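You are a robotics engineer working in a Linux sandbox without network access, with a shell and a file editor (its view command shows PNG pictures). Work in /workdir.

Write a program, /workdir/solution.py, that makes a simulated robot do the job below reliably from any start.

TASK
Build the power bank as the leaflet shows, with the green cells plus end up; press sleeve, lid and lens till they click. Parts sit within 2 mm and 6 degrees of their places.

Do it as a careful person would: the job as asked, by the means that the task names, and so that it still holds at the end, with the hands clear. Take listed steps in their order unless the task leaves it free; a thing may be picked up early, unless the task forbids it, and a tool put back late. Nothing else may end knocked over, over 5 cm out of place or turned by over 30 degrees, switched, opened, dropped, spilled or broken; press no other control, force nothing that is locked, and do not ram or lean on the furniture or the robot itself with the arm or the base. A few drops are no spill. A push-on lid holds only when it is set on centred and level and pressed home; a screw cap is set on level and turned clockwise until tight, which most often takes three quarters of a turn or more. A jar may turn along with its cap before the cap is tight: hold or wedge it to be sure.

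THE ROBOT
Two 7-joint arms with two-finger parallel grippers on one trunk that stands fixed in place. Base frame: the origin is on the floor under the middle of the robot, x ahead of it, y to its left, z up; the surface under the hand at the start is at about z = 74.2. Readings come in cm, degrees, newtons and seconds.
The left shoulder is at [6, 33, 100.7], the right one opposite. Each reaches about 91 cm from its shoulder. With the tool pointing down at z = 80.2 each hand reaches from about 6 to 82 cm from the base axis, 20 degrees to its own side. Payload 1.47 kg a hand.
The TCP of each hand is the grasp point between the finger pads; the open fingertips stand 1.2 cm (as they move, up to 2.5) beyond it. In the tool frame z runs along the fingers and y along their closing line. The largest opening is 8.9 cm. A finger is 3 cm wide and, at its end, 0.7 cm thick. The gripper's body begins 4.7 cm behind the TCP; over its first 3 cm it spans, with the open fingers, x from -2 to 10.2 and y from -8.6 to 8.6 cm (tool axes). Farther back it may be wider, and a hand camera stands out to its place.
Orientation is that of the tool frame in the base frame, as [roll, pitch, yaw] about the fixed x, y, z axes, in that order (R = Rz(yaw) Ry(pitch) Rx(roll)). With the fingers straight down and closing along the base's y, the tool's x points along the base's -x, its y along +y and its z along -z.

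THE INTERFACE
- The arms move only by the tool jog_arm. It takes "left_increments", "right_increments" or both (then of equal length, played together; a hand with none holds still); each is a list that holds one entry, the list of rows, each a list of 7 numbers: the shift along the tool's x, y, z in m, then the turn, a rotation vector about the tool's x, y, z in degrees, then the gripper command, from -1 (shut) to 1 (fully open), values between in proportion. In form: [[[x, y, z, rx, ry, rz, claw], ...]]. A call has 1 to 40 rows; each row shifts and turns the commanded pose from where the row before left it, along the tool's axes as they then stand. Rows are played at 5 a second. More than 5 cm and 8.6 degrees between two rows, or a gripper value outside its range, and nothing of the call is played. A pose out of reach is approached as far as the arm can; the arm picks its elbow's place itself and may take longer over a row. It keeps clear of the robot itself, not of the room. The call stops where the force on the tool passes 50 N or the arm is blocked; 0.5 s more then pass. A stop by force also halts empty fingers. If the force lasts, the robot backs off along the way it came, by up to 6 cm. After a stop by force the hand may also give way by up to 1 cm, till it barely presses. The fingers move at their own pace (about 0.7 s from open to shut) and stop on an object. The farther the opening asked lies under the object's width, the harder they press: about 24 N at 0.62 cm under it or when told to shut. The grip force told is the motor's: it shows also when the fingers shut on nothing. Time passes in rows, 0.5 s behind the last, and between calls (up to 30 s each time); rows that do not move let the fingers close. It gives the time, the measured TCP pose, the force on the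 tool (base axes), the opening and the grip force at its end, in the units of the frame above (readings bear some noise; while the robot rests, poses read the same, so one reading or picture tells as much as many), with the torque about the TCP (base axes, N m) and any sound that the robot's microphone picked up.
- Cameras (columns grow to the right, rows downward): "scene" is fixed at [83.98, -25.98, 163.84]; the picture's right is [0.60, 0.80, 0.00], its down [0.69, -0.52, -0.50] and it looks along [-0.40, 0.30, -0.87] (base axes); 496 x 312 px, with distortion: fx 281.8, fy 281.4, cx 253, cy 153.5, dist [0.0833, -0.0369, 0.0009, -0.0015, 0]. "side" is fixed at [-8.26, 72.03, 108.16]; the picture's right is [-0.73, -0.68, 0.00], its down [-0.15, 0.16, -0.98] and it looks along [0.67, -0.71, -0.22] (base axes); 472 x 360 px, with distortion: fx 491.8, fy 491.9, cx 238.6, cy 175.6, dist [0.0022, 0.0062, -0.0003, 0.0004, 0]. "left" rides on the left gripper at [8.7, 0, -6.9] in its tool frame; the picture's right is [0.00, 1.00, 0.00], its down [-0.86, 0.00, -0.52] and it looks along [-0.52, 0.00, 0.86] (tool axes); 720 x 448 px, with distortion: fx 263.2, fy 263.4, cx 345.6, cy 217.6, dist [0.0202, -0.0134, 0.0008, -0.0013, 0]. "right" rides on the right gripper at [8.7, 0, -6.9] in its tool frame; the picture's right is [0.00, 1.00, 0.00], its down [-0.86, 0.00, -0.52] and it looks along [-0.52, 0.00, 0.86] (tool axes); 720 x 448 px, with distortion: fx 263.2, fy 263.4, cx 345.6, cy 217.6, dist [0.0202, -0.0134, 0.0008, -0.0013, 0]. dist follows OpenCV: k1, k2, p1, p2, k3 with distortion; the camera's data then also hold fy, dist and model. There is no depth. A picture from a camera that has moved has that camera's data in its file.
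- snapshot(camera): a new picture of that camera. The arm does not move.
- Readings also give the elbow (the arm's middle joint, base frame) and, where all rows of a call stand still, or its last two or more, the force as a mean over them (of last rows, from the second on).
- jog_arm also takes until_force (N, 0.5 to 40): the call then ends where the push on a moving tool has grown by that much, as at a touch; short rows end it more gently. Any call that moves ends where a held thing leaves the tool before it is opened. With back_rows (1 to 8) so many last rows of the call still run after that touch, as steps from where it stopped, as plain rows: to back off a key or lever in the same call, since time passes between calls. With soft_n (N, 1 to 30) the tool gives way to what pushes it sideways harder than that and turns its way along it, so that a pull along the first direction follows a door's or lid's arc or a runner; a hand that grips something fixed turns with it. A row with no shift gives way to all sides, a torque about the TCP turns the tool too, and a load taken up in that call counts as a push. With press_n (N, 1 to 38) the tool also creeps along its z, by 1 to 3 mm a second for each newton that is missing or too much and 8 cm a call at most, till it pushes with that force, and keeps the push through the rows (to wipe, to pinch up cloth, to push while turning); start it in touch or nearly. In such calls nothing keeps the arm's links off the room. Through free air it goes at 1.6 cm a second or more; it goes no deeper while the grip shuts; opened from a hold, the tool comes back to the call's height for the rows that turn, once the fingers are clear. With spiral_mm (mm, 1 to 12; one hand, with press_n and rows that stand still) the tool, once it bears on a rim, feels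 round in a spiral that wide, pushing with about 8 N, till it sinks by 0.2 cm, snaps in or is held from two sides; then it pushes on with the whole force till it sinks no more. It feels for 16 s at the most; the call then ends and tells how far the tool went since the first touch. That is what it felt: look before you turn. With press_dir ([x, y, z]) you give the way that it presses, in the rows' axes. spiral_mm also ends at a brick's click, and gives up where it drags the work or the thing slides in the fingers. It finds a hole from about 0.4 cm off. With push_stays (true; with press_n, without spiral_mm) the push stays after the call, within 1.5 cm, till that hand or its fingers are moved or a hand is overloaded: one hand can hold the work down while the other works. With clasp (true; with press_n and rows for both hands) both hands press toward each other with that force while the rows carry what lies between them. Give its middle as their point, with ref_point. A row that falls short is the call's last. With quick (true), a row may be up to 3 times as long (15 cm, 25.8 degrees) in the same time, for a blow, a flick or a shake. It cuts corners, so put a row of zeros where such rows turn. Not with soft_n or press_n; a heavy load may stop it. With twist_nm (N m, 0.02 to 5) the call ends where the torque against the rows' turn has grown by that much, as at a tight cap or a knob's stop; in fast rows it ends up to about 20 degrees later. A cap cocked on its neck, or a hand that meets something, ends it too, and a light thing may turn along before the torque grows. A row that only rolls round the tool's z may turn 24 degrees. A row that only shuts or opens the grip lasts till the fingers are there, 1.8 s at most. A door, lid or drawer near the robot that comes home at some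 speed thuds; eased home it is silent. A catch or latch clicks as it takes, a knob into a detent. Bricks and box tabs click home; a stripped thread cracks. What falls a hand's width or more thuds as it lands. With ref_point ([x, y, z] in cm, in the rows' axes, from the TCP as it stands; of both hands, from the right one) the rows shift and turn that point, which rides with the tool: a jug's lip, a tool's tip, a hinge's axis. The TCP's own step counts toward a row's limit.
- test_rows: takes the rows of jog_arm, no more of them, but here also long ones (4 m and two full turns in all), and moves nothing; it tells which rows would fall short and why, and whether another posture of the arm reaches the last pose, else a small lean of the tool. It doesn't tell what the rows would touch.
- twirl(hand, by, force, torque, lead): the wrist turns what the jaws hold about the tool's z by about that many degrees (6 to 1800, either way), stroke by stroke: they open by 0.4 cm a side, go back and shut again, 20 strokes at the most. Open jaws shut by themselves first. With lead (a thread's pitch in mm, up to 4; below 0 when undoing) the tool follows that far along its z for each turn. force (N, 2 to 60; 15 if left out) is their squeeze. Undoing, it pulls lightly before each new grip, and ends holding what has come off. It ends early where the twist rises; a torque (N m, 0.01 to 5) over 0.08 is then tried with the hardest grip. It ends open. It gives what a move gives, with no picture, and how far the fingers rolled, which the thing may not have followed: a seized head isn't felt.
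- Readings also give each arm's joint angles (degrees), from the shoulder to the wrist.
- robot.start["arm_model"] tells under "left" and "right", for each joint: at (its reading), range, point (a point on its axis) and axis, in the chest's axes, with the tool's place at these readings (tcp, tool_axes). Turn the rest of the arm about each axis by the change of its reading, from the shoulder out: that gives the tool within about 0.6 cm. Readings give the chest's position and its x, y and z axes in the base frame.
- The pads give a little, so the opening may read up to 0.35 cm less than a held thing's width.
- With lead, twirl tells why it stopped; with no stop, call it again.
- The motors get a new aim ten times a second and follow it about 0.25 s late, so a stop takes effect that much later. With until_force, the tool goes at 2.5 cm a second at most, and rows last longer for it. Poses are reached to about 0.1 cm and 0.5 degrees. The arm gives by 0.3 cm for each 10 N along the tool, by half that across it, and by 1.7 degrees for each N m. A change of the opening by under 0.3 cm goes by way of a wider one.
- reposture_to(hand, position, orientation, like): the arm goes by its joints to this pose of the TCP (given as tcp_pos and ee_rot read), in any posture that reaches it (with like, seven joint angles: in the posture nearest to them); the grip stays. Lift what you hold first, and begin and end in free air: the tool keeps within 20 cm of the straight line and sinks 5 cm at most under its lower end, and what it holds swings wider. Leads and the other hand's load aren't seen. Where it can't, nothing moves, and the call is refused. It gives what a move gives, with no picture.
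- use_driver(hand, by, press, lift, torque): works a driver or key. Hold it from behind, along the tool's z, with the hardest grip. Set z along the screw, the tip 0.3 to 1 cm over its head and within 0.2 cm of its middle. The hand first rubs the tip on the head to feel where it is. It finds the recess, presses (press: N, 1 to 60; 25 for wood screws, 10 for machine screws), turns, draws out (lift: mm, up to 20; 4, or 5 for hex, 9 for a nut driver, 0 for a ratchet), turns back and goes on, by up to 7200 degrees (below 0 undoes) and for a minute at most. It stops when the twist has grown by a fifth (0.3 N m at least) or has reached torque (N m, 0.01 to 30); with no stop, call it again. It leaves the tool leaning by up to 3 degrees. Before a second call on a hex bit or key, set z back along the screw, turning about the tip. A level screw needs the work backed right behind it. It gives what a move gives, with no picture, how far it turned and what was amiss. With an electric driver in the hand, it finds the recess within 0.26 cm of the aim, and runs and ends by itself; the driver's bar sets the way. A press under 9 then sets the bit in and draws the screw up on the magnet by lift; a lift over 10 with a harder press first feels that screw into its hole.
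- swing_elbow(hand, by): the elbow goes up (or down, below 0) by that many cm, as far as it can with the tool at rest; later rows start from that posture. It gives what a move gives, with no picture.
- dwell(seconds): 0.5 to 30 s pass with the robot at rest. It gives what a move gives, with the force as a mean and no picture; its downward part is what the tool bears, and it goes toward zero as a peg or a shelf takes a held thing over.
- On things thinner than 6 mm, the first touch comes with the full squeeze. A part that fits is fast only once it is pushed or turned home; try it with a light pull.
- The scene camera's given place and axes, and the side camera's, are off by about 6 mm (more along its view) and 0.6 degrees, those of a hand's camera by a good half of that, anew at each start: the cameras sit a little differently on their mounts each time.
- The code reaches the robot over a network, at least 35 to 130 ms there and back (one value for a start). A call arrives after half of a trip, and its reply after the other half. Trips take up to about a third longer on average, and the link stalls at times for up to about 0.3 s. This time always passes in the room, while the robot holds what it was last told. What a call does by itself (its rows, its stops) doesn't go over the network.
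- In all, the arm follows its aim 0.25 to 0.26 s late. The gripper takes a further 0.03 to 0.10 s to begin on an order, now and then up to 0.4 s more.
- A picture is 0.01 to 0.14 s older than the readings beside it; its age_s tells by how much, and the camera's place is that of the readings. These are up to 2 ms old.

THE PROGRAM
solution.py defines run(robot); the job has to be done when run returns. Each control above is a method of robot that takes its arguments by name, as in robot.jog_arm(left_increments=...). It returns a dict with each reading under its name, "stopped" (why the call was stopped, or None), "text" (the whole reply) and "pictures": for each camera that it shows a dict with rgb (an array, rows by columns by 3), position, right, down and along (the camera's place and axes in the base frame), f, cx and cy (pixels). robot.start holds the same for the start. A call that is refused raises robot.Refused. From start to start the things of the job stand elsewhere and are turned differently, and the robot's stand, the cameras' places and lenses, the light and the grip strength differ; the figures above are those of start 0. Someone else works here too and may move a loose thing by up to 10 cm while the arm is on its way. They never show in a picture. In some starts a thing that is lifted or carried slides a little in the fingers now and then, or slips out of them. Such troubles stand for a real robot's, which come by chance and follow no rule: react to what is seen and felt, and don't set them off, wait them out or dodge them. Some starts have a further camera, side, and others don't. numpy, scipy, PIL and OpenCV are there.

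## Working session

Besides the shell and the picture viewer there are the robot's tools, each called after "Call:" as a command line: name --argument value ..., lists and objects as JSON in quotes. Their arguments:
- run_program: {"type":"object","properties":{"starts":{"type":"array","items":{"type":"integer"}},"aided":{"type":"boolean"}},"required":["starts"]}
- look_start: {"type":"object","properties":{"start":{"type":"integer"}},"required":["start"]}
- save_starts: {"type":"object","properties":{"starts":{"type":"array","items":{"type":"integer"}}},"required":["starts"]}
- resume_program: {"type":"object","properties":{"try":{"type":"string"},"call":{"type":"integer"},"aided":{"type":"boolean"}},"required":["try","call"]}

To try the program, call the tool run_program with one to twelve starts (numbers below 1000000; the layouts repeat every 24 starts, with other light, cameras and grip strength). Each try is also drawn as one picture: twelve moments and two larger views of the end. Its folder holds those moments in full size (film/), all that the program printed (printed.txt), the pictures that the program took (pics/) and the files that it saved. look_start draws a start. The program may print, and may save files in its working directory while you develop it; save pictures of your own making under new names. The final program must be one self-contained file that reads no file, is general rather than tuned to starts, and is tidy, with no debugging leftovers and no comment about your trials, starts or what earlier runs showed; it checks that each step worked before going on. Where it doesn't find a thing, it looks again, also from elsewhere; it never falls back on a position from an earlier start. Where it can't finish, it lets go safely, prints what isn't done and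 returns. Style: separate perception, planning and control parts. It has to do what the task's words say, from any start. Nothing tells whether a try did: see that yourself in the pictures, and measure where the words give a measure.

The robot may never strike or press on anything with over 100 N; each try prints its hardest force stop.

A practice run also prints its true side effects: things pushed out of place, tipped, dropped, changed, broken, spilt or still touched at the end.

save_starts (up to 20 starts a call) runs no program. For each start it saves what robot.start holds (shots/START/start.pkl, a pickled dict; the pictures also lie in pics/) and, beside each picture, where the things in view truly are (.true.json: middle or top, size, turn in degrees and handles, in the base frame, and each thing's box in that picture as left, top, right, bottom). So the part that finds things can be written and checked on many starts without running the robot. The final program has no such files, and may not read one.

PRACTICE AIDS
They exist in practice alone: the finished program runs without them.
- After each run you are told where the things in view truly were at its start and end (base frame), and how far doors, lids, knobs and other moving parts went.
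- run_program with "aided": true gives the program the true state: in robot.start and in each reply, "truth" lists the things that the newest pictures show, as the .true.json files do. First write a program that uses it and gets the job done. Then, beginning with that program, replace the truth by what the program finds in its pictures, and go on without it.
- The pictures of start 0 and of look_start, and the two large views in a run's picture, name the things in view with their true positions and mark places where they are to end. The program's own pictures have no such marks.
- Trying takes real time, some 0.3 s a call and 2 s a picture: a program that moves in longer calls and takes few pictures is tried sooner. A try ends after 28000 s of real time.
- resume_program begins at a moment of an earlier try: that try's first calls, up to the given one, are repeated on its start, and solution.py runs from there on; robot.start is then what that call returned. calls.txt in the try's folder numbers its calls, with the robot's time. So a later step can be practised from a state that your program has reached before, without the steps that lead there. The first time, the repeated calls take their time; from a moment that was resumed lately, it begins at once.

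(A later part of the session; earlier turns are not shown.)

```bash
cd /workdir; sed -n 120,500p dev/summ.txt | awk '/==/{print $1,$2; next} /rusty/{next} {print}' | sed -e 's/\[1.8, 1.8, 6.5\]//' -e 's/\[7.6, 5.4, [0-9.]*\]//' -e 's/green //' | cut -c4-
```

```text
7
 blue sleeve [62.0, -35.5, 78.0]  138.0 0 [74.2, 81.9]
 cell rack [56.5, 15.5, 75.3] [19.0, 9.2, 2.3] -90.0 0 [74.2, 76.5]
 cross screwdriver [54.5, 35.0, 75.5] [20.4, 3.4, 3.1] 0.0 0 [74.0, 77.1]
 cell [38.8, 26.2, 77.4]  153.0 0 [74.2, 80.7]
 cell [39.1, -3.4, 77.4]  180.0 0 [74.2, 80.7]
 cell [54.1, 17.9, 77.9]  -90.0 0 [74.7, 81.2]
 cell [60.2, 2.2, 77.4]  105.0 0 [74.2, 80.7]
 cell [65.0, 19.7, 77.4]  -25.0 0 [74.2, 80.7]
 cell [66.9, -3.2, 77.4]  -83.0 0 [74.2, 80.7]
 charger board [45.7, -11.0, 74.8] [5.8, 3.8, 1.3] -10.0 0 [74.2, 75.5]
 orange torch lens [46.3, -5.4, 74.9] [2.4, 2.4, 1.5] 142.0 0 [74.2, 75.7]
 power bank foot [45.0, 16.6, 76.0]  -121.0 0 [74.2, 77.8]
 white top lid [58.9, -8.6, 74.7]  -95.0 0 [74.2, 75.2]
 yellow contact cap [41.3, -20.6, 74.9] [7.0, 4.8, 1.4] -27.0 0 [74.2, 75.5]
8
 blue face plate [54.5, 57.0, 74.6] [24.4, 14.8, 1.2] 0.0 0 [74.0, 75.2]
 blue sleeve [64.8, -6.4, 78.0]  131.0 0 [74.2, 81.9]
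 cell [45.9, 28.5, 77.4]  103.0 0 [74.2, 80.7]
 cell [49.6, 37.5, 77.4]  180.0 0 [74.2, 80.7]
 cell [59.3, 6.9, 77.4]  17.0 0 [74.2, 80.7]
 cell [64.8, 7.2, 77.4]  121.0 0 [74.2, 80.7]
 cell [69.6, 14.5, 77.4]  -71.0 0 [74.2, 80.7]
 cell [71.6, 42.7, 74.9]  2.0 90 [73.8, 76.0]
 charger board [50.1, -5.2, 75.9] [5.8, 3.8, 1.3] -165.0 21 [74.2, 77.5]
 orange torch lens [41.2, 2.6, 74.9] [2.4, 2.4, 1.5] 124.0 0 [74.2, 75.7]
 parts stand [48.5, -20.0, 74.8] [8.0, 6.0, 1.2] -90.0 0 [74.2, 75.4]
 plate screw [43.0, 80.0, 75.6] [0.9, 0.9, 2.0] -90.0 0 [74.6, 76.6]
 power bank foot [70.7, 23.8, 76.0]  -35.0 0 [74.2, 77.8]
 screw rack [43.0, 84.5, 74.6] [13.0, 3.4, 1.3] -90.0 0 [74.0, 75.3]
 white top lid [71.9, 6.0, 74.7]  -115.0 0 [74.2, 75.2]
 yellow contact cap [47.0, -5.8, 74.9] [7.0, 4.8, 1.4] 104.0 0 [74.2, 75.6]
9
 blue sleeve [57.9, -9.2, 78.0]  -64.0 0 [74.2, 81.9]
 cell rack [56.5, 15.5, 75.3] [19.0, 9.2, 2.3] -90.0 0 [74.2, 76.5]
 cell [45.1, 23.7, 77.4]  21.0 0 [74.2, 80.7]
 cell [53.9, 0.6, 77.4]  80.0 0 [74.2, 80.7]
 cell [57.7, 31.5, 74.9]  -30.0 90 [73.8, 76.0]
 cell [60.2, 0.5, 77.4]  131.0 0 [74.2, 80.7]
 cell [71.7, 15.7, 77.4]  -53.0 0 [74.2, 80.7]
 cell [72.7, 11.5, 77.4]  42.0 0 [74.2, 80.7]
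 charger board [47.1, 3.0, 74.8] [5.8, 3.8, 1.3] -177.0 0 [74.2, 75.5]
 orange torch lens [43.8, -17.3, 74.9] [2.4, 2.4, 1.5] -141.0 0 [74.2, 75.7]
 parts stand [48.5, -30.0, 74.8] [8.0, 6.0, 1.2] -90.0 0 [74.2, 75.4]
 power bank foot [69.5, -9.0, 76.0]  22.0 0 [74.2, 77.8]
 white top lid [70.6, -22.0, 74.7]  109.0 0 [74.2, 75.2]
 yellow contact cap [41.5, 11.3, 74.9] [7.0, 4.8, 1.4] -124.0 0 [74.2, 75.5]
10
 blue sleeve [69.2, 10.8, 78.0]  -147.0 0 [74.2, 81.9]
 cell rack [56.5, 25.5, 75.3] [19.0, 9.2, 2.3] -90.0 0 [74.2, 76.5]
 cross screwdriver [54.5, 45.0, 75.5] [20.4, 3.4, 3.1] 0.0 0 [74.0, 77.1]
 cell [44.1, 18.6, 77.4]  143.0 0 [74.2, 80.7]
 cell [44.2, 31.5, 77.4]  -59.0 0 [74.2, 80.7]
 cell [58.9, 3.9, 77.4]  -52.0 0 [74.2, 80.7]
 cell [61.0, -7.1, 77.4]  37.0 0 [74.2, 80.7]
 cell [67.1, 29.1, 77.4]  165.0 0 [74.2, 80.7]
 cell [67.2, 18.1, 77.4]  -7.0 0 [74.2, 80.7]
 charger board [39.7, -12.0, 74.8] [5.8, 3.8, 1.3] 107.0 0 [74.2, 75.5]
 orange torch lens [50.2, -12.2, 74.9] [2.4, 2.4, 1.5] 69.0 0 [74.2, 75.7]
 power bank foot [45.7, -0.5, 76.0]  -11.0 0 [74.2, 77.8]
 white top lid [59.0, -25.2, 74.7]  -145.0 0 [74.2, 75.2]
 yellow contact cap [70.1, -6.8, 74.9] [7.0, 4.8, 1.4] -129.0 0 [74.2, 75.5]
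11
 blue sleeve [77.0, -39.1, 78.0]  106.0 2 [74.0, 82.0]
 cell rack [59.2, 9.7, 75.3] [19.0, 9.2, 2.3] -89.0 0 [74.2, 76.5]
 cell [43.9, 12.2, 77.4]  80.0 0 [74.2, 80.7]
 cell [49.4, -26.5, 77.4]  144.0 0 [74.2, 80.7]
 cell [50.0, 20.0, 77.4]  -104.0 0 [74.2, 80.7]
 cell [59.3, -25.1, 77.4]  -159.0 0 [74.2, 80.7]
 cell [61.6, 7.4, 77.9]  -89.0 0 [74.7, 81.2]
 cell [73.6, 19.5, 77.4]  142.0 0 [74.2, 80.7]
 charger board [57.7, -39.4, 75.6] [5.8, 3.8, 1.3] -40.0 15 [74.2, 77.0]
 orange torch lens [42.8, 5.4, 74.9] [2.4, 2.4, 1.5] -117.0 0 [74.2, 75.7]
 parts stand [53.7, -39.7, 74.8] [8.0, 6.0, 1.2] -126.0 0 [74.2, 75.4]
 power bank foot [65.3, -8.7, 76.0]  -32.0 0 [74.2, 77.8]
 white top lid [67.2, -21.9, 74.7]  68.0 0 [74.2, 75.2]
 yellow contact cap [46.3, -6.2, 74.9] [7.0, 4.8, 1.4] 101.0 0 [74.2, 75.5]
12
 blue sleeve [67.2, -1.1, 78.0]  82.0 0 [74.2, 81.9]
 cell rack [51.5, 20.5, 75.3] [19.0, 9.2, 2.3] -90.0 0 [74.2, 76.5]
 cell [35.7, 12.0, 77.4]  153.0 0 [74.2, 80.7]
 cell [40.1, 31.7, 77.4]  -135.0 0 [74.2, 80.7]
 cell [42.9, 16.9, 77.4]  -58.0 0 [74.2, 80.7]
 cell [60.1, 12.9, 77.4]  -135.0 0 [74.2, 80.7]
 cell [64.0, 19.1, 77.4]  -144.0 0 [74.2, 80.7]
 cell [66.1, 29.7, 77.4]  -82.0 0 [74.2, 80.7]
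 charger board [43.2, -29.3, 75.2] [5.8, 3.8, 1.3] 4.0 6 [74.2, 76.1]
 orange torch lens [60.3, 3.5, 74.9] [2.4, 2.4, 1.5] 61.0 0 [74.2, 75.7]
 parts stand [46.0, -25.1, 74.8] [8.0, 6.0, 1.2] -108.0 0 [74.2, 75.4]
 power bank foot [54.0, -4.3, 76.0]  -4.0 0 [74.2, 77.8]
 white top lid [42.9, -14.8, 74.7]  172.0 0 [74.2, 75.2]
 yellow contact cap [38.7, -1.3, 74.9] [7.0, 4.8, 1.4] 173.0 0 [74.2, 75.5]
13
 blue sleeve [40.0, -4.3, 78.0]  75.0 0 [74.2, 81.9]
 cell rack [59.1, 25.2, 75.3] [19.0, 9.2, 2.3] -99.0 0 [74.2, 76.5]
 cell [40.5, -16.5, 77.4]  -110.0 0 [74.2, 80.7]
 cell [47.7, 17.2, 77.4]  -115.0 0 [74.2, 80.7]
 cell [57.1, 27.9, 77.9]  -99.0 0 [74.7, 81.2]
 cell [61.1, 22.4, 77.9]  -99.0 0 [74.7, 81.2]
 cell [61.8, 4.3, 77.4]  12.0 0 [74.2, 80.7]
 cell [73.0, 19.0, 77.4]  -34.0 0 [74.2, 80.7]
 charger board [62.3, -18.8, 74.8] [5.8, 3.8, 1.3] 154.0 0 [74.2, 75.5]
 orange torch lens [65.0, 11.2, 74.9] [2.4, 2.4, 1.5] 25.0 0 [74.2, 75.7]
 parts stand [48.5, -25.0, 74.8] [8.0, 6.0, 1.2] -90.0 0 [74.2, 75.4]
 power bank foot [48.6, 3.1, 76.0]  -98.0 0 [74.2, 77.8]
 white top lid [59.5, -3.5, 74.7]  25.0 0 [74.2, 75.2]
 yellow contact cap [39.1, -27.6, 74.9] [7.0, 4.8, 1.4] 55.0 0 [74.2, 75.5]
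14
 blue sleeve [42.8, -1.3, 78.0]  137.0 0 [74.2, 81.9]
 cell rack [55.7, 12.5, 75.3] [19.0, 9.2, 2.3] -84.0 0 [74.2, 76.5]
 cross screwdriver [54.5, 35.0, 75.5] [20.4, 3.4, 3.1] 0.0 0 [74.0, 77.1]
 cell [45.0, 8.6, 77.4]  29.0 0 [74.2, 80.7]
 cell [45.4, 25.5, 77.4]  130.0 0 [74.2, 80.7]
 cell [53.1, 14.7, 77.9]  -84.0 0 [74.7, 81.2]
 cell [65.5, 14.5, 77.4]  76.0 0 [74.2, 80.7]
 cell [67.2, 21.4, 77.4]  -30.0 0 [74.2, 80.7]
 cell [67.9, 0.7, 77.4]  -29.0 0 [74.2, 80.7]
 charger board [48.9, -33.1, 75.1] [5.8, 3.8, 1.3] 50.0 7 [74.2, 76.0]
 orange torch lens [56.1, -13.4, 74.9] [2.4, 2.4, 1.5] 8.0 0 [74.2, 75.7]
 power bank foot [54.0, -4.2, 76.0]  -29.0 0 [74.2, 77.8]
 white top lid [61.9, -19.1, 74.7]  179.0 0 [74.2, 75.2]
 yellow contact cap [72.3, -28.6, 74.9] [7.0, 4.8, 1.4] -96.0 0 [74.2, 75.5]
15
 blue sleeve [64.9, -2.2, 78.0]  10.0 0 [74.2, 81.9]
 cell rack [61.5, 25.5, 75.3] [19.0, 9.2, 2.3] -90.0 0 [74.2, 76.5]
 cell [48.0, 28.8, 77.4]  162.0 0 [74.2, 80.7]
 cell [48.3, 33.9, 77.4]  -69.0 0 [74.2, 80.7]
 cell [67.4, 11.5, 77.4]  -108.0 0 [74.2, 80.7]
 cell [69.4, -16.0, 77.4]  109.0 0 [74.2, 80.7]
 cell [76.4, 0.8, 77.4]  -120.0 0 [74.2, 80.7]
 cell [77.6, 37.5, 77.4]  78.0 0 [74.2, 80.7]
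 charger board [46.6, 3.8, 74.8] [5.8, 3.8, 1.3] -90.0 0 [74.2, 75.5]
 orange torch lens [73.1, 15.5, 74.9] [2.4, 2.4, 1.5] -79.0 0 [74.2, 75.7]
 parts stand [53.5, -20.0, 74.8] [8.0, 6.0, 1.2] -90.0 0 [74.2, 75.4]
 power bank foot [70.0, -23.3, 76.0]  -75.0 0 [74.2, 77.8]
 white top lid [61.3, 7.8, 74.7]  102.0 0 [74.2, 75.2]
 yellow contact cap [50.2, 15.7, 74.9] [7.0, 4.8, 1.4] 172.0 0 [74.2, 75.5]
16
 blue sleeve [68.0, 10.3, 78.0]  -158.0 0 [74.2, 81.9]
 cell rack [50.0, 24.6, 75.3] [19.0, 9.2, 2.3] -95.0 0 [74.2, 76.5]
 cell [40.2, 23.6, 77.4]  70.0 0 [74.2, 80.7]
 cell [41.8, 31.1, 77.4]  -21.0 0 [74.2, 80.7]
 cell [46.8, 35.4, 77.4]  116.0 0 [74.2, 80.7]
 cell [58.3, 13.6, 77.4]  163.0 0 [74.2, 80.7]
 cell [62.5, 32.2, 77.4]  145.0 0 [74.2, 80.7]
 cell [70.6, -0.9, 77.4]  -14.0 0 [74.2, 80.7]
 charger board [48.0, -26.5, 75.4] [5.8, 3.8, 1.3] 27.0 20 [74.0, 76.8]
 orange torch lens [52.8, -2.8, 74.9] [2.4, 2.4, 1.5] -156.0 0 [74.2, 75.7]
 parts stand [45.8, -23.1, 74.8] [8.0, 6.0, 1.2] -73.0 0 [74.2, 75.4]
 power bank foot [46.8, 5.5, 76.0]  -11.0 0 [74.2, 77.8]
 white top lid [57.7, -11.2, 74.7]  63.0 0 [74.2, 75.2]
 yellow contact cap [61.8, -28.2, 74.8] [7.0, 4.8, 1.4] 36.0 3 [74.0, 75.7]
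17
 blue sleeve [59.8, -24.3, 78.0]  -92.0 0 [74.2, 81.9]
 cell rack [50.2, 14.3, 75.3] [19.0, 9.2, 2.3] -88.0 0 [74.2, 76.5]
 cell [41.2, 16.1, 75.1]  -96.0 90 [74.0, 76.2]
 cell [45.2, 28.2, 77.4]  129.0 0 [74.2, 80.7]
 cell [58.1, 27.7, 77.4]  -102.0 0 [74.2, 80.7]
 cell [60.5, 5.2, 77.4]  147.0 0 [74.2, 80.7]
 cell [64.2, -11.3, 77.4]  67.0 0 [74.2, 80.7]
 cell [70.4, 14.6, 77.4]  41.0 0 [74.2, 80.7]
 charger board [44.6, -2.6, 74.8] [5.8, 3.8, 1.3] -160.0 0 [74.2, 75.5]
 orange torch lens [47.5, -9.7, 74.9] [2.4, 2.4, 1.5] -10.0 0 [74.2, 75.7]
 parts stand [48.5, -30.0, 74.8] [8.0, 6.0, 1.2] -90.0 0 [74.2, 75.4]
 power bank foot [56.9, -3.4, 76.0]  -85.0 0 [74.2, 77.8]
 white top lid [74.0, -8.6, 74.7]  81.0 0 [74.2, 75.2]
 yellow contact cap [69.5, 1.2, 74.9] [7.0, 4.8, 1.4] -13.0 0 [74.2, 75.5]
18
 blue sleeve [80.5, -27.5, 78.0]  -77.0 0 [74.2, 81.9]
 cell rack [66.5, 10.5, 75.3] [19.0, 9.2, 2.3] -90.0 0 [74.2, 76.5]
 cell [58.2, 12.3, 77.4]  63.0 0 [74.2, 80.7]
 cell [58.6, 20.0, 77.4]  116.0 0 [74.2, 80.7]
 cell [67.2, -5.0, 77.4]  -85.0 0 [74.2, 80.7]
 cell [73.4, -20.1, 77.4]  62.0 0 [74.2, 80.7]
 cell [75.6, 16.4, 77.4]  44.0 0 [74.2, 80.7]
 cell [78.7, -0.2, 77.4]  -130.0 0 [74.2, 80.7]
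 charger board [64.7, -19.0, 76.2] [5.8, 3.8, 1.3] 115.0 0 [75.5, 76.8]
 orange torch lens [72.1, -14.8, 74.9] [2.4, 2.4, 1.5] -128.0 0 [74.2, 75.7]
 parts stand [58.5, -35.0, 74.8] [8.0, 6.0, 1.2] -90.0 0 [74.2, 75.4]
 power bank foot [52.1, 2.9, 76.0]  24.0 0 [74.2, 77.8]
 white top lid [70.2, -36.6, 74.7]  -98.0 0 [74.2, 75.2]
 yellow contact cap [63.1, -18.0, 74.9] [7.0, 4.8, 1.4] -10.0 0 [74.2, 75.5]
19
 blue sleeve [58.4, -12.0, 78.0]  -144.0 0 [74.2, 81.9]
 cell rack [57.0, 18.0, 75.3] [19.0, 9.2, 2.3] -90.0 0 [74.2, 76.5]
 cell [38.7, 10.9, 77.4]  154.0 0 [74.2, 80.7]
 cell [45.7, -2.2, 77.4]  170.0 0 [74.2, 80.7]
 cell [46.6, 27.6, 77.4]  -149.0 0 [74.2, 80.7]
 cell [59.4, 15.6, 77.9]  -90.0 0 [74.7, 81.2]
 cell [65.8, 22.4, 77.4]  4.0 0 [74.2, 80.7]
 cell [71.4, -15.1, 77.4]  -88.0 0 [74.2, 80.7]
 charger board [70.2, 2.8, 74.8] [5.8, 3.8, 1.3] -74.0 0 [74.2, 75.5]
 orange torch lens [72.9, 15.7, 74.9] [2.4, 2.4, 1.5] 177.0 0 [74.2, 75.7]
 parts stand [48.5, -30.0, 74.8] [8.0, 6.0, 1.2] -90.0 0 [74.2, 75.4]
 power bank foot [59.2, 1.5, 76.0]  -90.0 0 [74.2, 77.8]
 white top lid [66.7, -35.2, 74.7]  -82.0 0 [74.2, 75.2]
 yellow contact cap [59.0, -24.2, 74.9] [7.0, 4.8, 1.4] 27.0 0 [74.2, 75.5]
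20
 blue sleeve [41.7, 6.5, 78.0]  148.0 0 [74.2, 81.9]
 cell rack [56.5, 20.5, 75.3] [19.0, 9.2, 2.3] -90.0 0 [74.2, 76.5]
 cell [44.5, 32.2, 77.4]  -55.0 0 [74.2, 80.7]
 cell [48.2, 20.5, 77.4]  -3.0 0 [74.2, 80.7]
 cell [53.6, -5.6, 77.4]  87.0 0 [74.2, 80.7]
 cell [59.9, 1.4, 77.4]  -44.0 0 [74.2, 80.7]
 cell [64.3, 1.5, 77.4]  -62.0 0 [74.2, 80.7]
 cell [70.4, 21.7, 77.4]  57.0 0 [74.2, 80.7]
 charger board [61.3, -17.6, 74.8] [5.8, 3.8, 1.3] -117.0 0 [74.2, 75.5]
 orange torch lens [51.0, 4.0, 74.9] [2.4, 2.4, 1.5] -162.0 0 [74.2, 75.7]
 parts stand [48.5, -25.0, 74.8] [8.0, 6.0, 1.2] -90.0 0 [74.2, 75.4]
 power bank foot [48.9, -13.6, 76.0]  107.0 0 [74.2, 77.8]
 white top lid [72.6, -23.5, 74.7]  -89.0 0 [74.2, 75.2]
 yellow contact cap [39.4, -20.2, 74.9] [7.0, 4.8, 1.4] -55.0 0 [74.2, 75.5]
21
 blue sleeve [48.6, 6.7, 78.0]  135.0 0 [74.2, 81.9]
 cell rack [61.7, 17.3, 75.3] [19.0, 9.2, 2.3] -98.0 0 [74.2, 76.5]
 cell [53.0, 29.8, 77.4]  -176.0 0 [74.2, 80.7]
 cell [55.7, -16.0, 77.4]  -115.0 0 [74.2, 80.7]
 cell [59.7, 20.0, 77.9]  -98.0 0 [74.7, 81.2]
 cell [61.5, 3.7, 77.4]  17.0 0 [74.2, 80.7]
 cell [68.7, 35.2, 77.2]  -38.0 0 [74.0, 80.5]
 cell [81.1, 9.1, 77.4]  -103.0 0 [74.2, 80.7]
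 charger board [46.3, -19.6, 75.1] [5.8, 3.8, 1.3] -57.0 4 [74.2, 76.0]
 orange torch lens [69.0, 1.1, 74.9] [2.4, 2.4, 1.5] -81.0 0 [74.2, 75.7]
 parts stand [49.8, -23.9, 74.8] [8.0, 6.0, 1.2] -125.0 0 [74.2, 75.4]
 power bank foot [55.9, -6.1, 76.0]  -45.0 0 [74.2, 77.8]
 white top lid [66.8, -28.7, 74.7]  65.0 0 [74.2, 75.2]
 yellow contact cap [66.5, -11.3, 74.9] [7.0, 4.8, 1.4] -138.0 0 [74.2, 75.5]
22
 blue sleeve [54.0, -4.3, 78.0]  -74.0 0 [74.2, 81.9]
 cell rack [56.5, 15.5, 75.3] [19.0, 9.2, 2.3] -90.0 0 [74.2, 76.5]
 cross screwdriver [54.5, 35.0, 75.5] [20.4, 3.4, 3.1] 0.0 0 [74.0, 77.1]
 cell [46.1, -21.0, 77.4]  -156.0 0 [74.2, 80.7]
 cell [47.9, 22.2, 77.4]  147.0 0 [74.2, 80.7]
 cell [52.4, 31.9, 76.2]  -113.0 63 [73.8, 78.6]
 cell [61.7, 2.2, 77.4]  168.0 0 [74.2, 80.7]
 cell [64.8, 10.1, 77.4]  -24.0 0 [74.2, 80.7]
 cell [70.0, 33.2, 74.9]  8.0 90 [73.6, 76.2]
 charger board [67.1, -38.2, 74.8] [5.8, 3.8, 1.3] 66.0 3 [74.0, 75.6]
 orange torch lens [45.5, -15.1, 74.9] [2.4, 2.4, 1.5] -10.0 0 [74.2, 75.7]
 power bank foot [68.8, -2.8, 76.0]  114.0 0 [74.2, 77.8]
 white top lid [55.2, -17.5, 74.7]  34.0 0 [74.2, 75.2]
 yellow contact cap [40.9, 11.0, 74.9] [7.0, 4.8, 1.4] 141.0 0 [74.2, 75.5]
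23
 blue sleeve [74.0, 9.4, 78.0]  173.0 0 [74.2, 81.9]
 cell rack [61.5, 25.5, 75.3] [19.0, 9.2, 2.3] -90.0 0 [74.2, 76.5]
 cell [48.4, -2.6, 77.4]  -69.0 0 [74.2, 80.7]
 cell [48.5, 26.6, 77.4]  -91.0 0 [74.2, 80.7]
 cell [70.7, 25.0, 77.4]  78.0 0 [74.2, 80.7]
 cell [71.7, 41.8, 74.9]  176.0 90 [73.8, 76.0]
 cell [72.8, 33.4, 77.4]  -171.0 0 [74.2, 80.7]
 cell [81.0, 13.1, 77.4]  89.0 0 [74.2, 80.7]
 charger board [57.3, -5.2, 74.8] [5.8, 3.8, 1.3] 103.0 0 [74.2, 75.5]
 orange torch lens [67.7, -11.3, 74.9] [2.4, 2.4, 1.5] -5.0 0 [74.2, 75.7]
 parts stand [53.5, -20.0, 74.8] [8.0, 6.0, 1.2] -90.0 0 [74.2, 75.4]
 power bank foot [60.5, 10.2, 76.0]  -173.0 0 [74.2, 77.8]
 white top lid [69.9, -21.5, 74.7]  -39.0 0 [74.2, 75.2]
 yellow contact cap [48.1, 4.4, 74.9] [7.0, 4.8, 1.4] 4.0 0 [74.2, 75.5]
```

```bash
cd /workdir; cat > dev/mont.py <<'E'
import sys,pickle,cv2,numpy as np
def load(i): return pickle.load(open(f'shots/{i}/start.pkl','rb'))
ids=list(map(int,sys.argv[2:]))
rows=[]
for i in ids:
    s=load(i); p=s['pictures']
    rows.append(np.hstack([p['right']['rgb'],p['left']['rgb']]))
cv2.imwrite(sys.argv[1],np.vstack(rows)[:,:,::-1])
E
python3 dev/mont.py dev/m.png 2 4 6; python3 dev/mont.py dev/m2.png 8 11 18
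```

```text
(no output)
```

View /workdir/dev/m.png

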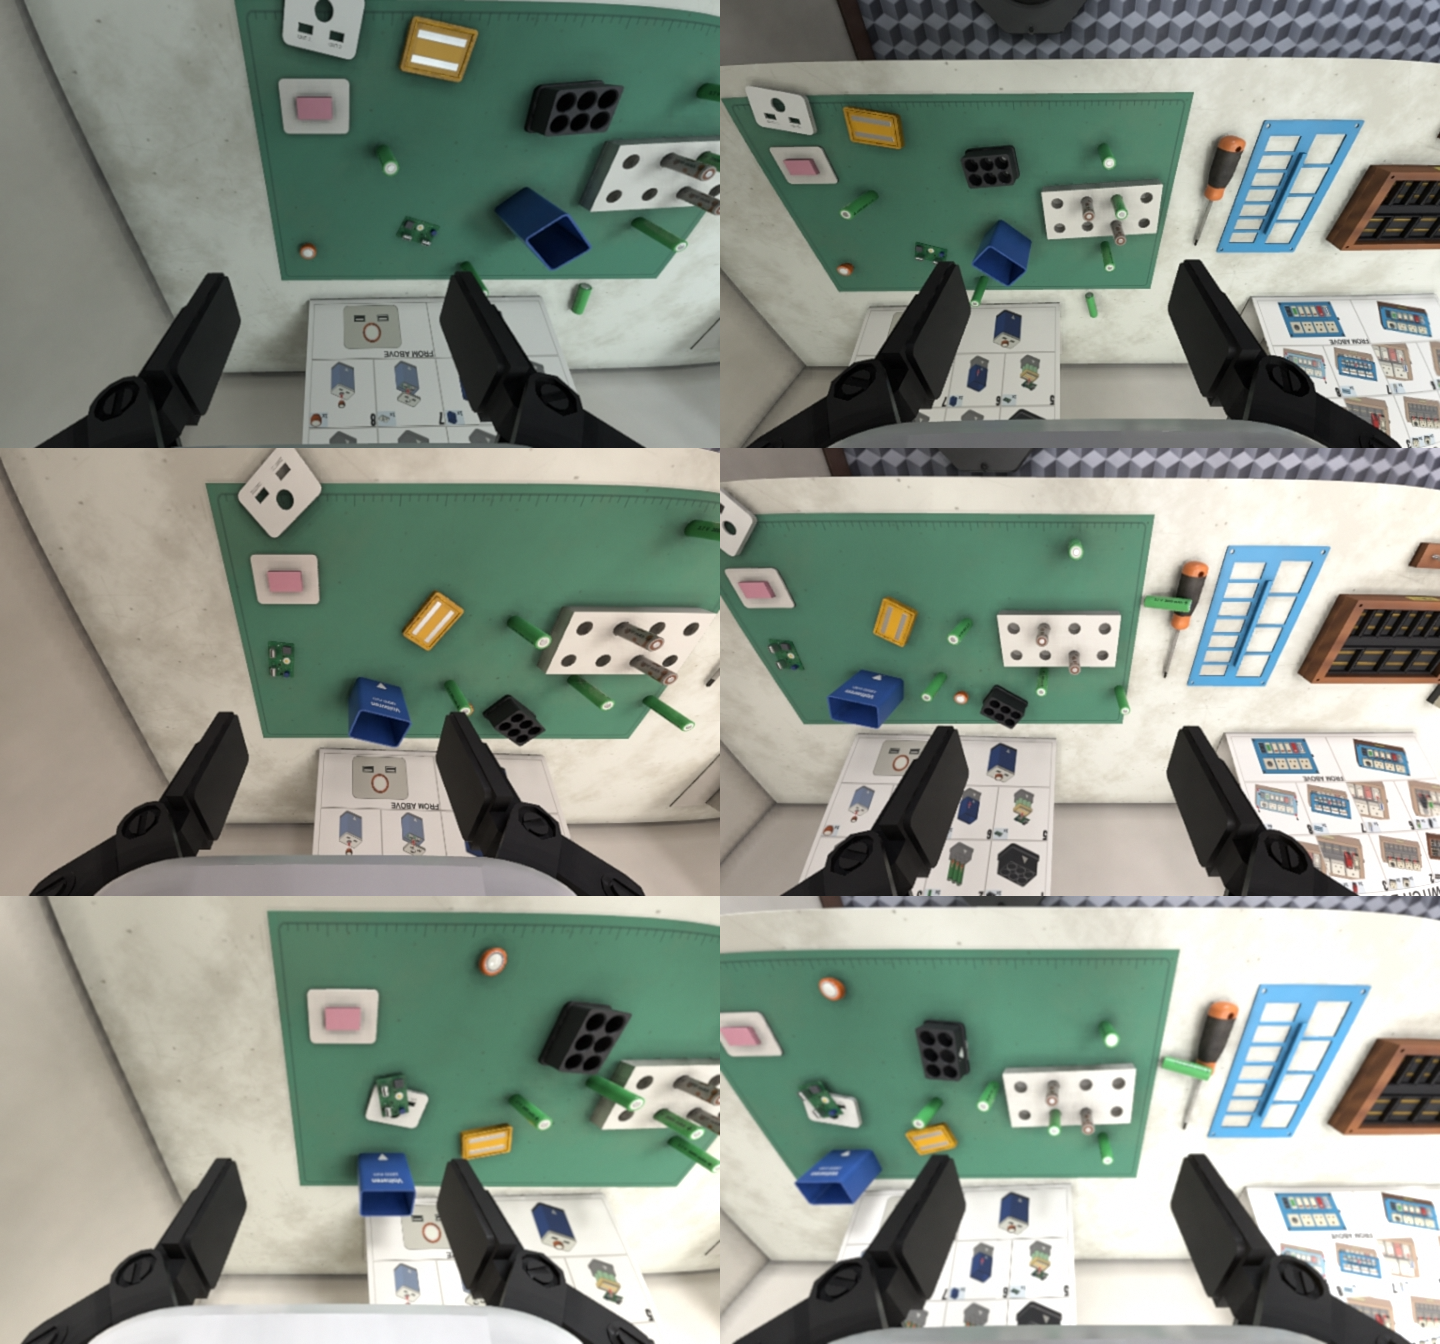

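View /workdir/dev/m2.png

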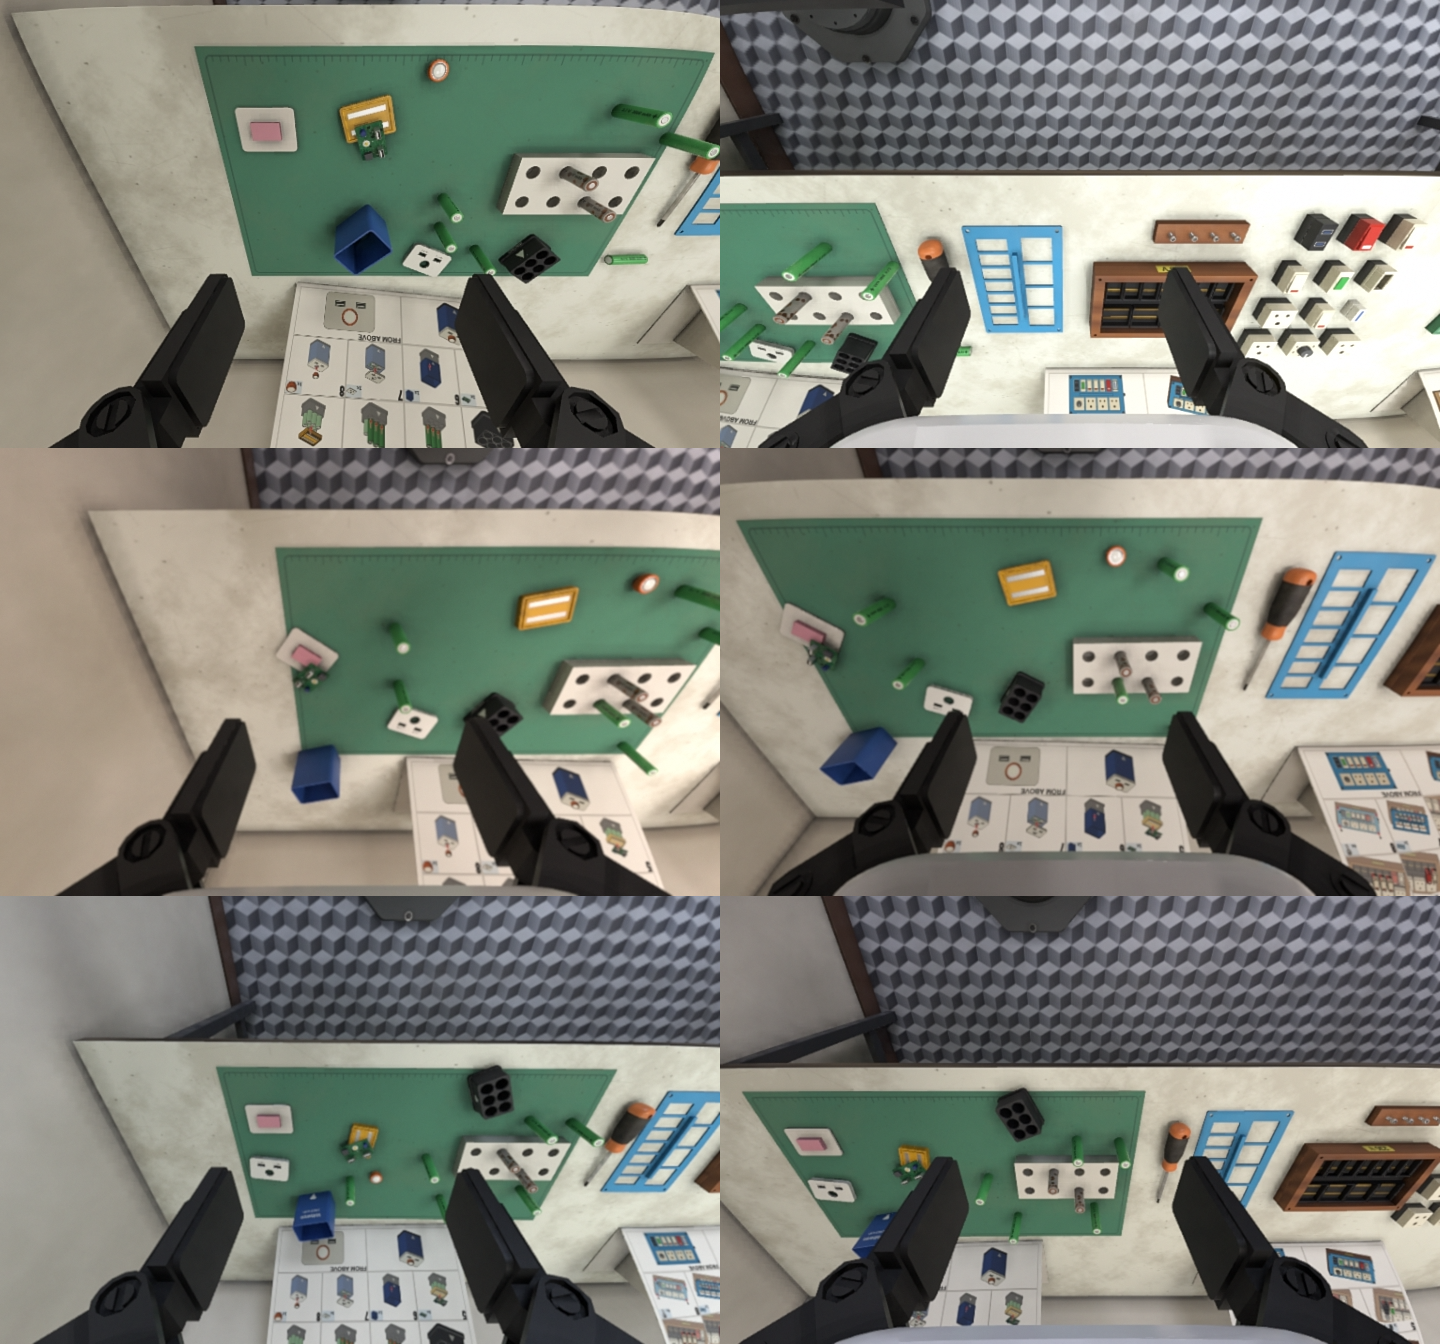

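```bash
cd /workdir; cat > dev/lib0.py <<'E'
import numpy as np, cv2, pickle, time
from scipy.spatial.transform import Rotation as Rot
def rpy(r): return Rot.from_euler('xyz',r,degrees=True).as_matrix()
def rz(a): return Rot.from_euler('z',a,degrees=True).as_matrix()
def ry(a): return Rot.from_euler('y',a,degrees=True).as_matrix()
def rx(a): return Rot.from_euler('x',a,degrees=True).as_matrix()
DOWN=np.diag([-1.,1,-1])
def down(yaw=0,pitch=0): return rz(yaw)@ry(-pitch)@DOWN
CAM=np.array([8.7,0,-6.9]); ALONG=np.array([-0.517,0,0.856])
class Bot:
    def __init__(s,robot):
        s.r=robot; s.last=robot.start; s.g={'left':1.,'right':1.}; s.shots=[]
    def pose(s,h): return np.array(s.last[h+'_tcp_pos'],float), rpy(s.last[h+'_ee_rot'])
    def rows(s,h,p,R,g=None,step=4.,ang=8.):
        p0,R0=s.pose(h)
        if g is not None: s.g[h]=g
        rv=Rot.from_matrix(R0.T@R).as_rotvec(degrees=True)
        n=max(1,int(np.ceil(max(np.linalg.norm(p-p0)/step,np.linalg.norm(rv)/ang))))
        out=[];Rc=R0
        for i in range(n):
            out.append([*map(float,Rc.T@(p-p0)/n/100),*map(float,rv/n),s.g[h]])
            Rc=Rc@Rot.from_rotvec(rv/n,degrees=True).as_matrix()
        return out
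    def jog(s,h,rows,**k):
        r=s.r.jog_arm(**{h+'_increments':[rows]},**k); s.last=r; return r
    def move(s,h,p,R,g=None,step=4.,**k):
        p=np.array(p,float)
        rows=s.rows(h,p,R,g,step)
        for i in range(0,len(rows),40):
            r=s.jog(h,rows[i:i+40],**k)
        q,Q=s.pose(h)
        print('move',h,np.round(p,2),'err',np.round(q-p,2),np.round(Rot.from_matrix(Q@R.T).as_rotvec(degrees=True),2),'F',r[h+'_force'],'w',r[h+'_gripper_width'],r['stopped'],'t',r['clock'])
        return r
    def snap(s,c,tag=''):
        r=s.r.snapshot(camera=c); p=r['pictures'][c]; s.shots.append((tag,c,p,{k:v for k,v in s.last.items() if k!='pictures'},r.get('truth')))
        return p
    def look(s,h,pt,dist,R,tag='',g=None):
        p=np.array(pt)-R@ALONG*dist-R@CAM
        s.move(h,p,R,g); return s.snap(h,tag)
    def save(s): pickle.dump(s.shots,open('shots.pkl','wb'))
E
cat dev/lib0.py > solution.py; cat >> solution.py <<'E'
def run(robot):
    b=Bot(robot)
    print(robot.start.keys())
    r=b.move('right',[50,-8,100],down(0,0))
    print(r['text']); print(r.keys(), r['pictures'].keys())
    b.move('right',[62,-8,100],down(0,35)); b.snap('right')
    b.move('right',[68,-8,97],down(0,35)); b.snap('right')
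    b.move('right',[68,0,97],down(0,35)); b.snap('right')
    b.move('right',[68,-16,97],down(0,35)); b.snap('right')
    b.save()
E
```

```text
(no output)
```

Call:
run_program --starts '[0]' --aided true

```text
start 0: the program ran to its end; ended at 9 s after 9 calls; force stops 0; side effects: none; picture: runs/003_start0/film.png
truly, at the start (base frame, cm): power bank foot middle [38.9, 12.3, 76.0], turned 82.0 degrees; green cell middle [60.4, 30.2, 77.4], turned -48.0 degrees; green cell middle [38.8, 28.2, 77.4], turned 45.0 degrees; green cell middle [40.8, -4.2, 77.4], turned -129.0 degrees; green cell middle [58.9, 26.4, 77.4], turned 90.0 degrees; green cell middle [66.0, 18.5, 77.4], turned -149.0 degrees; green cell middle [56.7, -14.2, 77.4], turned -176.0 degrees; yellow contact cap middle [61.3, 9.6, 74.9], turned 73.0 degrees; green charger board middle [53.4, -21.6, 74.8], turned -118.0 degrees; blue sleeve middle [37.0, -12.4, 78.0], turned -7.0 degrees; white top lid middle [65.4, -19.3, 74.7], turned -100.0 degrees; orange torch lens middle [51.3, -4.2, 74.9], turned -53.0 degrees; rusty cell middle [49.1, 18.1, 77.9], turned -90.0 degrees; rusty cell middle [53.9, 22.9, 77.9], turned -90.0 degrees; cell rack middle [51.5, 20.5, 75.3], turned -90.0 degrees; cross screwdriver middle [49.5, 40.0, 75.5], turned 0.0 degrees
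truly, at the end (base frame, cm): power bank foot middle [38.9, 12.3, 76.0], turned 82.0 degrees; green cell middle [60.4, 30.2, 77.4], turned -48.0 degrees; green cell middle [38.8, 28.2, 77.4], turned 45.0 degrees; green cell middle [40.8, -4.2, 77.4], turned -129.0 degrees; green cell middle [58.9, 26.4, 77.4], turned 90.0 degrees; green cell middle [66.0, 18.5, 77.4], turned -149.0 degrees; green cell middle [56.7, -14.2, 77.4], turned -176.0 degrees; yellow contact cap middle [61.3, 9.6, 74.9], turned 73.0 degrees; green charger board middle [53.4, -21.6, 74.8], turned -118.0 degrees; blue sleeve middle [37.0, -12.4, 78.0], turned -7.0 degrees; white top lid middle [65.4, -19.3, 74.7], turned -100.0 degrees; orange torch lens middle [51.3, -4.2, 74.9], turned -53.0 degrees; leaflet middle [82.8, -7.0, 87.3], turned -86.0 degrees; rusty cell middle [49.1, 18.1, 77.9], turned -90.0 degrees; rusty cell middle [53.9, 22.9, 77.9], turned -90.0 degrees; cell rack middle [51.5, 20.5, 75.3], turned -90.0 degrees
dict_keys(['stopped', 'text', 'clock', 'left_tcp_pos', 'left_ee_rot', 'left_force', 'left_moment', 'left_gripper_width', 'left_grip_force', 'left_joint angles', 'left_elbow', 'right_tcp_pos', 'right_ee_rot', 'right_force', 'right_moment', 'right_gripper_width', 'right_grip_force', 'right_joint angles', 'right_elbow', 'chest position', 'chest axes', 'truth', 'pictures', 'arm_model'])
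move right [ 50.  -8. 100.] err [ 0.05 -0.03  0.06] [ 0. -0. -0.] F [0.3, 0.9, 0.1] w 8.86 None t 2.3
clock: 2.3
left_tcp_pos: [41.5, 20.44, 102.18]
left_ee_rot: [-180.0, 0.0, 180.0]
left_force: [-0.5, 0.1, -0.3]
left_moment: [0.03, -0.04, -0.03]
left_gripper_width: 8.86
left_grip_force: 0.0
left_joint angles: [38.1, -20.5, -16.0, 127.6, -5.8, 72.3, -155.3]
left_elbow: [2.67, 37.68, 130.05]
right_tcp_pos: [50.05, -8.03, 100.06]
right_ee_rot: [180.0, 0.0, 180.0]
right_force: [0.3, 0.9, 0.1]
right_moment: [0.0, 0.03, -0.01]
right_gripper_width: 8.86
right_grip_force: 0.1
right_joint angles: [64.4, 7.2, -36.9, 104.3, 4.6, 69.9, -153.8]
right_elbow: [12.21, -27.38, 128.93]
right joints allow a turn about the tool's z of: [360.0, -20.0]
chest position: [-0.01, 0.01, 100.69]
chest axes: [[1.0, 0.0, 0.0], [0.0, 1.0, 0.0], [0.0, 0.0, 1.0]]
dict_keys(['stopped', 'text', 'clock', 'left_tcp_pos', 'left_ee_rot', 'left_force', 'left_moment', 'left_gripper_width', 'left_grip_force', 'left_joint angles', 'left_elbow', 'right_tcp_pos', 'right_ee_rot', 'right_force', 'right_moment', 'right_gripper_width', 'right_grip_force', 'right_joint angles', 'right_elbow', "right joints allow a turn about the tool's z of", 'chest position', 'chest axes', 'truth', 'pictures']) dict_keys([])
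move right [ 62.  -8. 100.] err [-0.06  0.1   0.03] [ 0.16  0.3  -0.09] F [-0.3, 0.1, 0.2] w 8.86 None t 4.7
move right [68. -8. 97.] err [0.05 0.04 0.02] [-0.16  0.   -0.21] F [-0.2, 0.6, 0.6] w 8.86 None t 5.7
move right [68.  0. 97.] err [-0.03 -0.12 -0.07] [-0.16 -0.1   0.29] F [0.2, -0.6, 0.6] w 8.86 None t 7.5
move right [ 68. -16.  97.] err [0.04 0.12 0.  ] [ 0.  -0.2  0.2] F [-0.7, 0.6, -0.5] w 8.86 None t 9.1
```

```bash
cd /workdir; ls -R runs/003_start0 | head -50; cat runs/003_start0/calls.txt; cat > dev/show.py <<'E'
import sys,pickle,cv2,numpy as np
S=pickle.load(open(sys.argv[1]+'/shots.pkl','rb'))
ids=list(map(int,sys.argv[3:])) or range(len(S))
ims=[]
for i in ids:
    im=np.ascontiguousarray(S[i][2]['rgb'][::-1,::-1,::-1])
    im=cv2.resize(im,(720,448))
    cv2.putText(im,f'{i} {S[i][0]}',(5,15),0,0.5,(0,255,255),1); ims.append(im)
if len(ims)%2: ims.append(ims[0]*0)
cv2.imwrite(sys.argv[2],np.vstack([np.hstack(ims[i:i+2]) for i in range(0,len(ims),2)]))
E
python3 dev/show.py runs/003_start0 dev/m.png
```

```text
runs/003_start0:
calls.txt
film
film.png
pics
printed.txt
shots.pkl
solution.py

runs/003_start0/film:
00_0s.png
01_0s.png
02_0s.png
03_6s.png
04_6s.png
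05_6s.png
06_6s.png
07_6s.png
08_6s.png
09_9s.png
10_9s.png
11_9s.png

runs/003_start0/pics:
000_left.json
000_left.png
000_right.json
000_right.png
000_scene.json
000_scene.png
000_side.json
000_side.png
003_right.json
003_right.png
006_right.json
006_right.png
008_right.json
008_right.png
010_right.json
010_right.png
1 2.3 s jog_arm
2 4.7 s jog_arm
3 4.7 s snapshot
4 5.7 s jog_arm
5 5.8 s snapshot
6 7.5 s jog_arm
7 7.6 s snapshot
8 9.1 s jog_arm
9 9.1 s snapshot
```

View /workdir/dev/m.png

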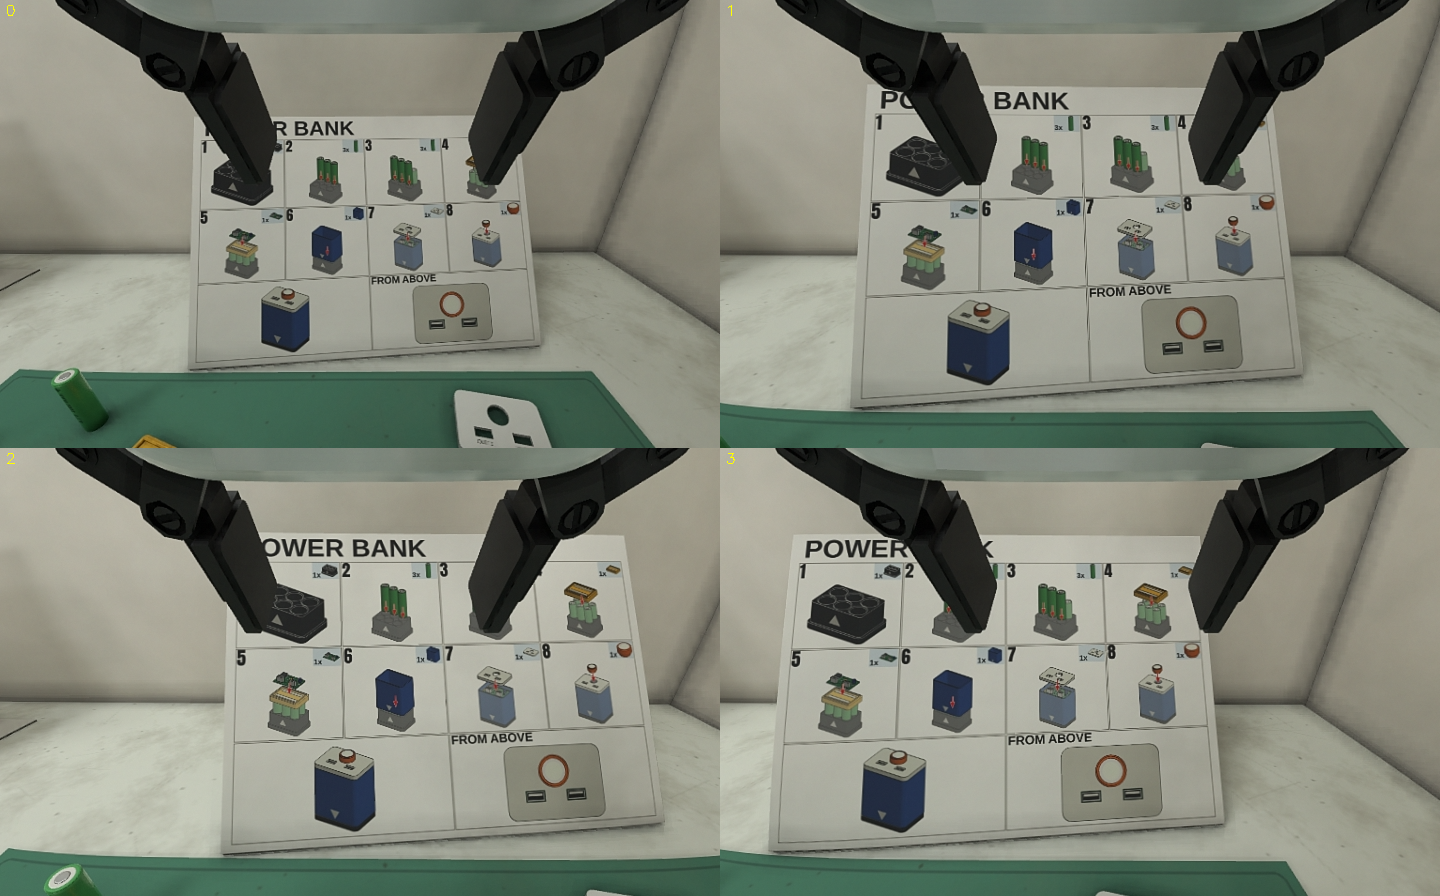

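```bash
cd /workdir; cat dev/lib0.py > solution.py; cat >> solution.py <<'E'
def run(robot):
    b=Bot(robot)
    T={}
    for t in robot.start['truth']: T.setdefault(t['name'],[]).append(t)
    print(robot.start['truth'][0])
    b.move('left',[41,35,104],down(0,0))
    b.move('right',[50,-8,100],down(0,0))
    b.move('right',[66,-8,100],down(0,35))
    for y in (4,-4,-12,-18):
        b.move('right',[77,y,99],down(0,30)); b.snap('right','leaf')
    for y in (-18,-12,-4,4):
        b.move('right',[75,y,94],down(0,25)); b.snap('right','leaf')
    b.move('right',[66,-8,100],down(0,35))
    b.move('right',[55,-8,100],down(0,0))
    for n in ['white top lid','green charger board','orange torch lens','yellow contact cap','power bank foot','blue sleeve']:
        t=T[n][0]; c=np.array(t['centre']); c[2]=t['foot_top_z'][1]
        for pitch,d in ((0,17),(-31,17)):
            R=down(0,pitch)
            b.move('right',[*b.pose('right')[0][:2],92],R)
            p=c-R@ALONG*d-R@CAM
            if p[2]<84: 
                p=p-R@ALONG*(84-p[2])/-(R@ALONG)[2]
            b.move('right',[*p[:2],92],R)
            b.move('right',p,R); b.snap('right',n)
    b.save()
E
```

```text
(no output)
```

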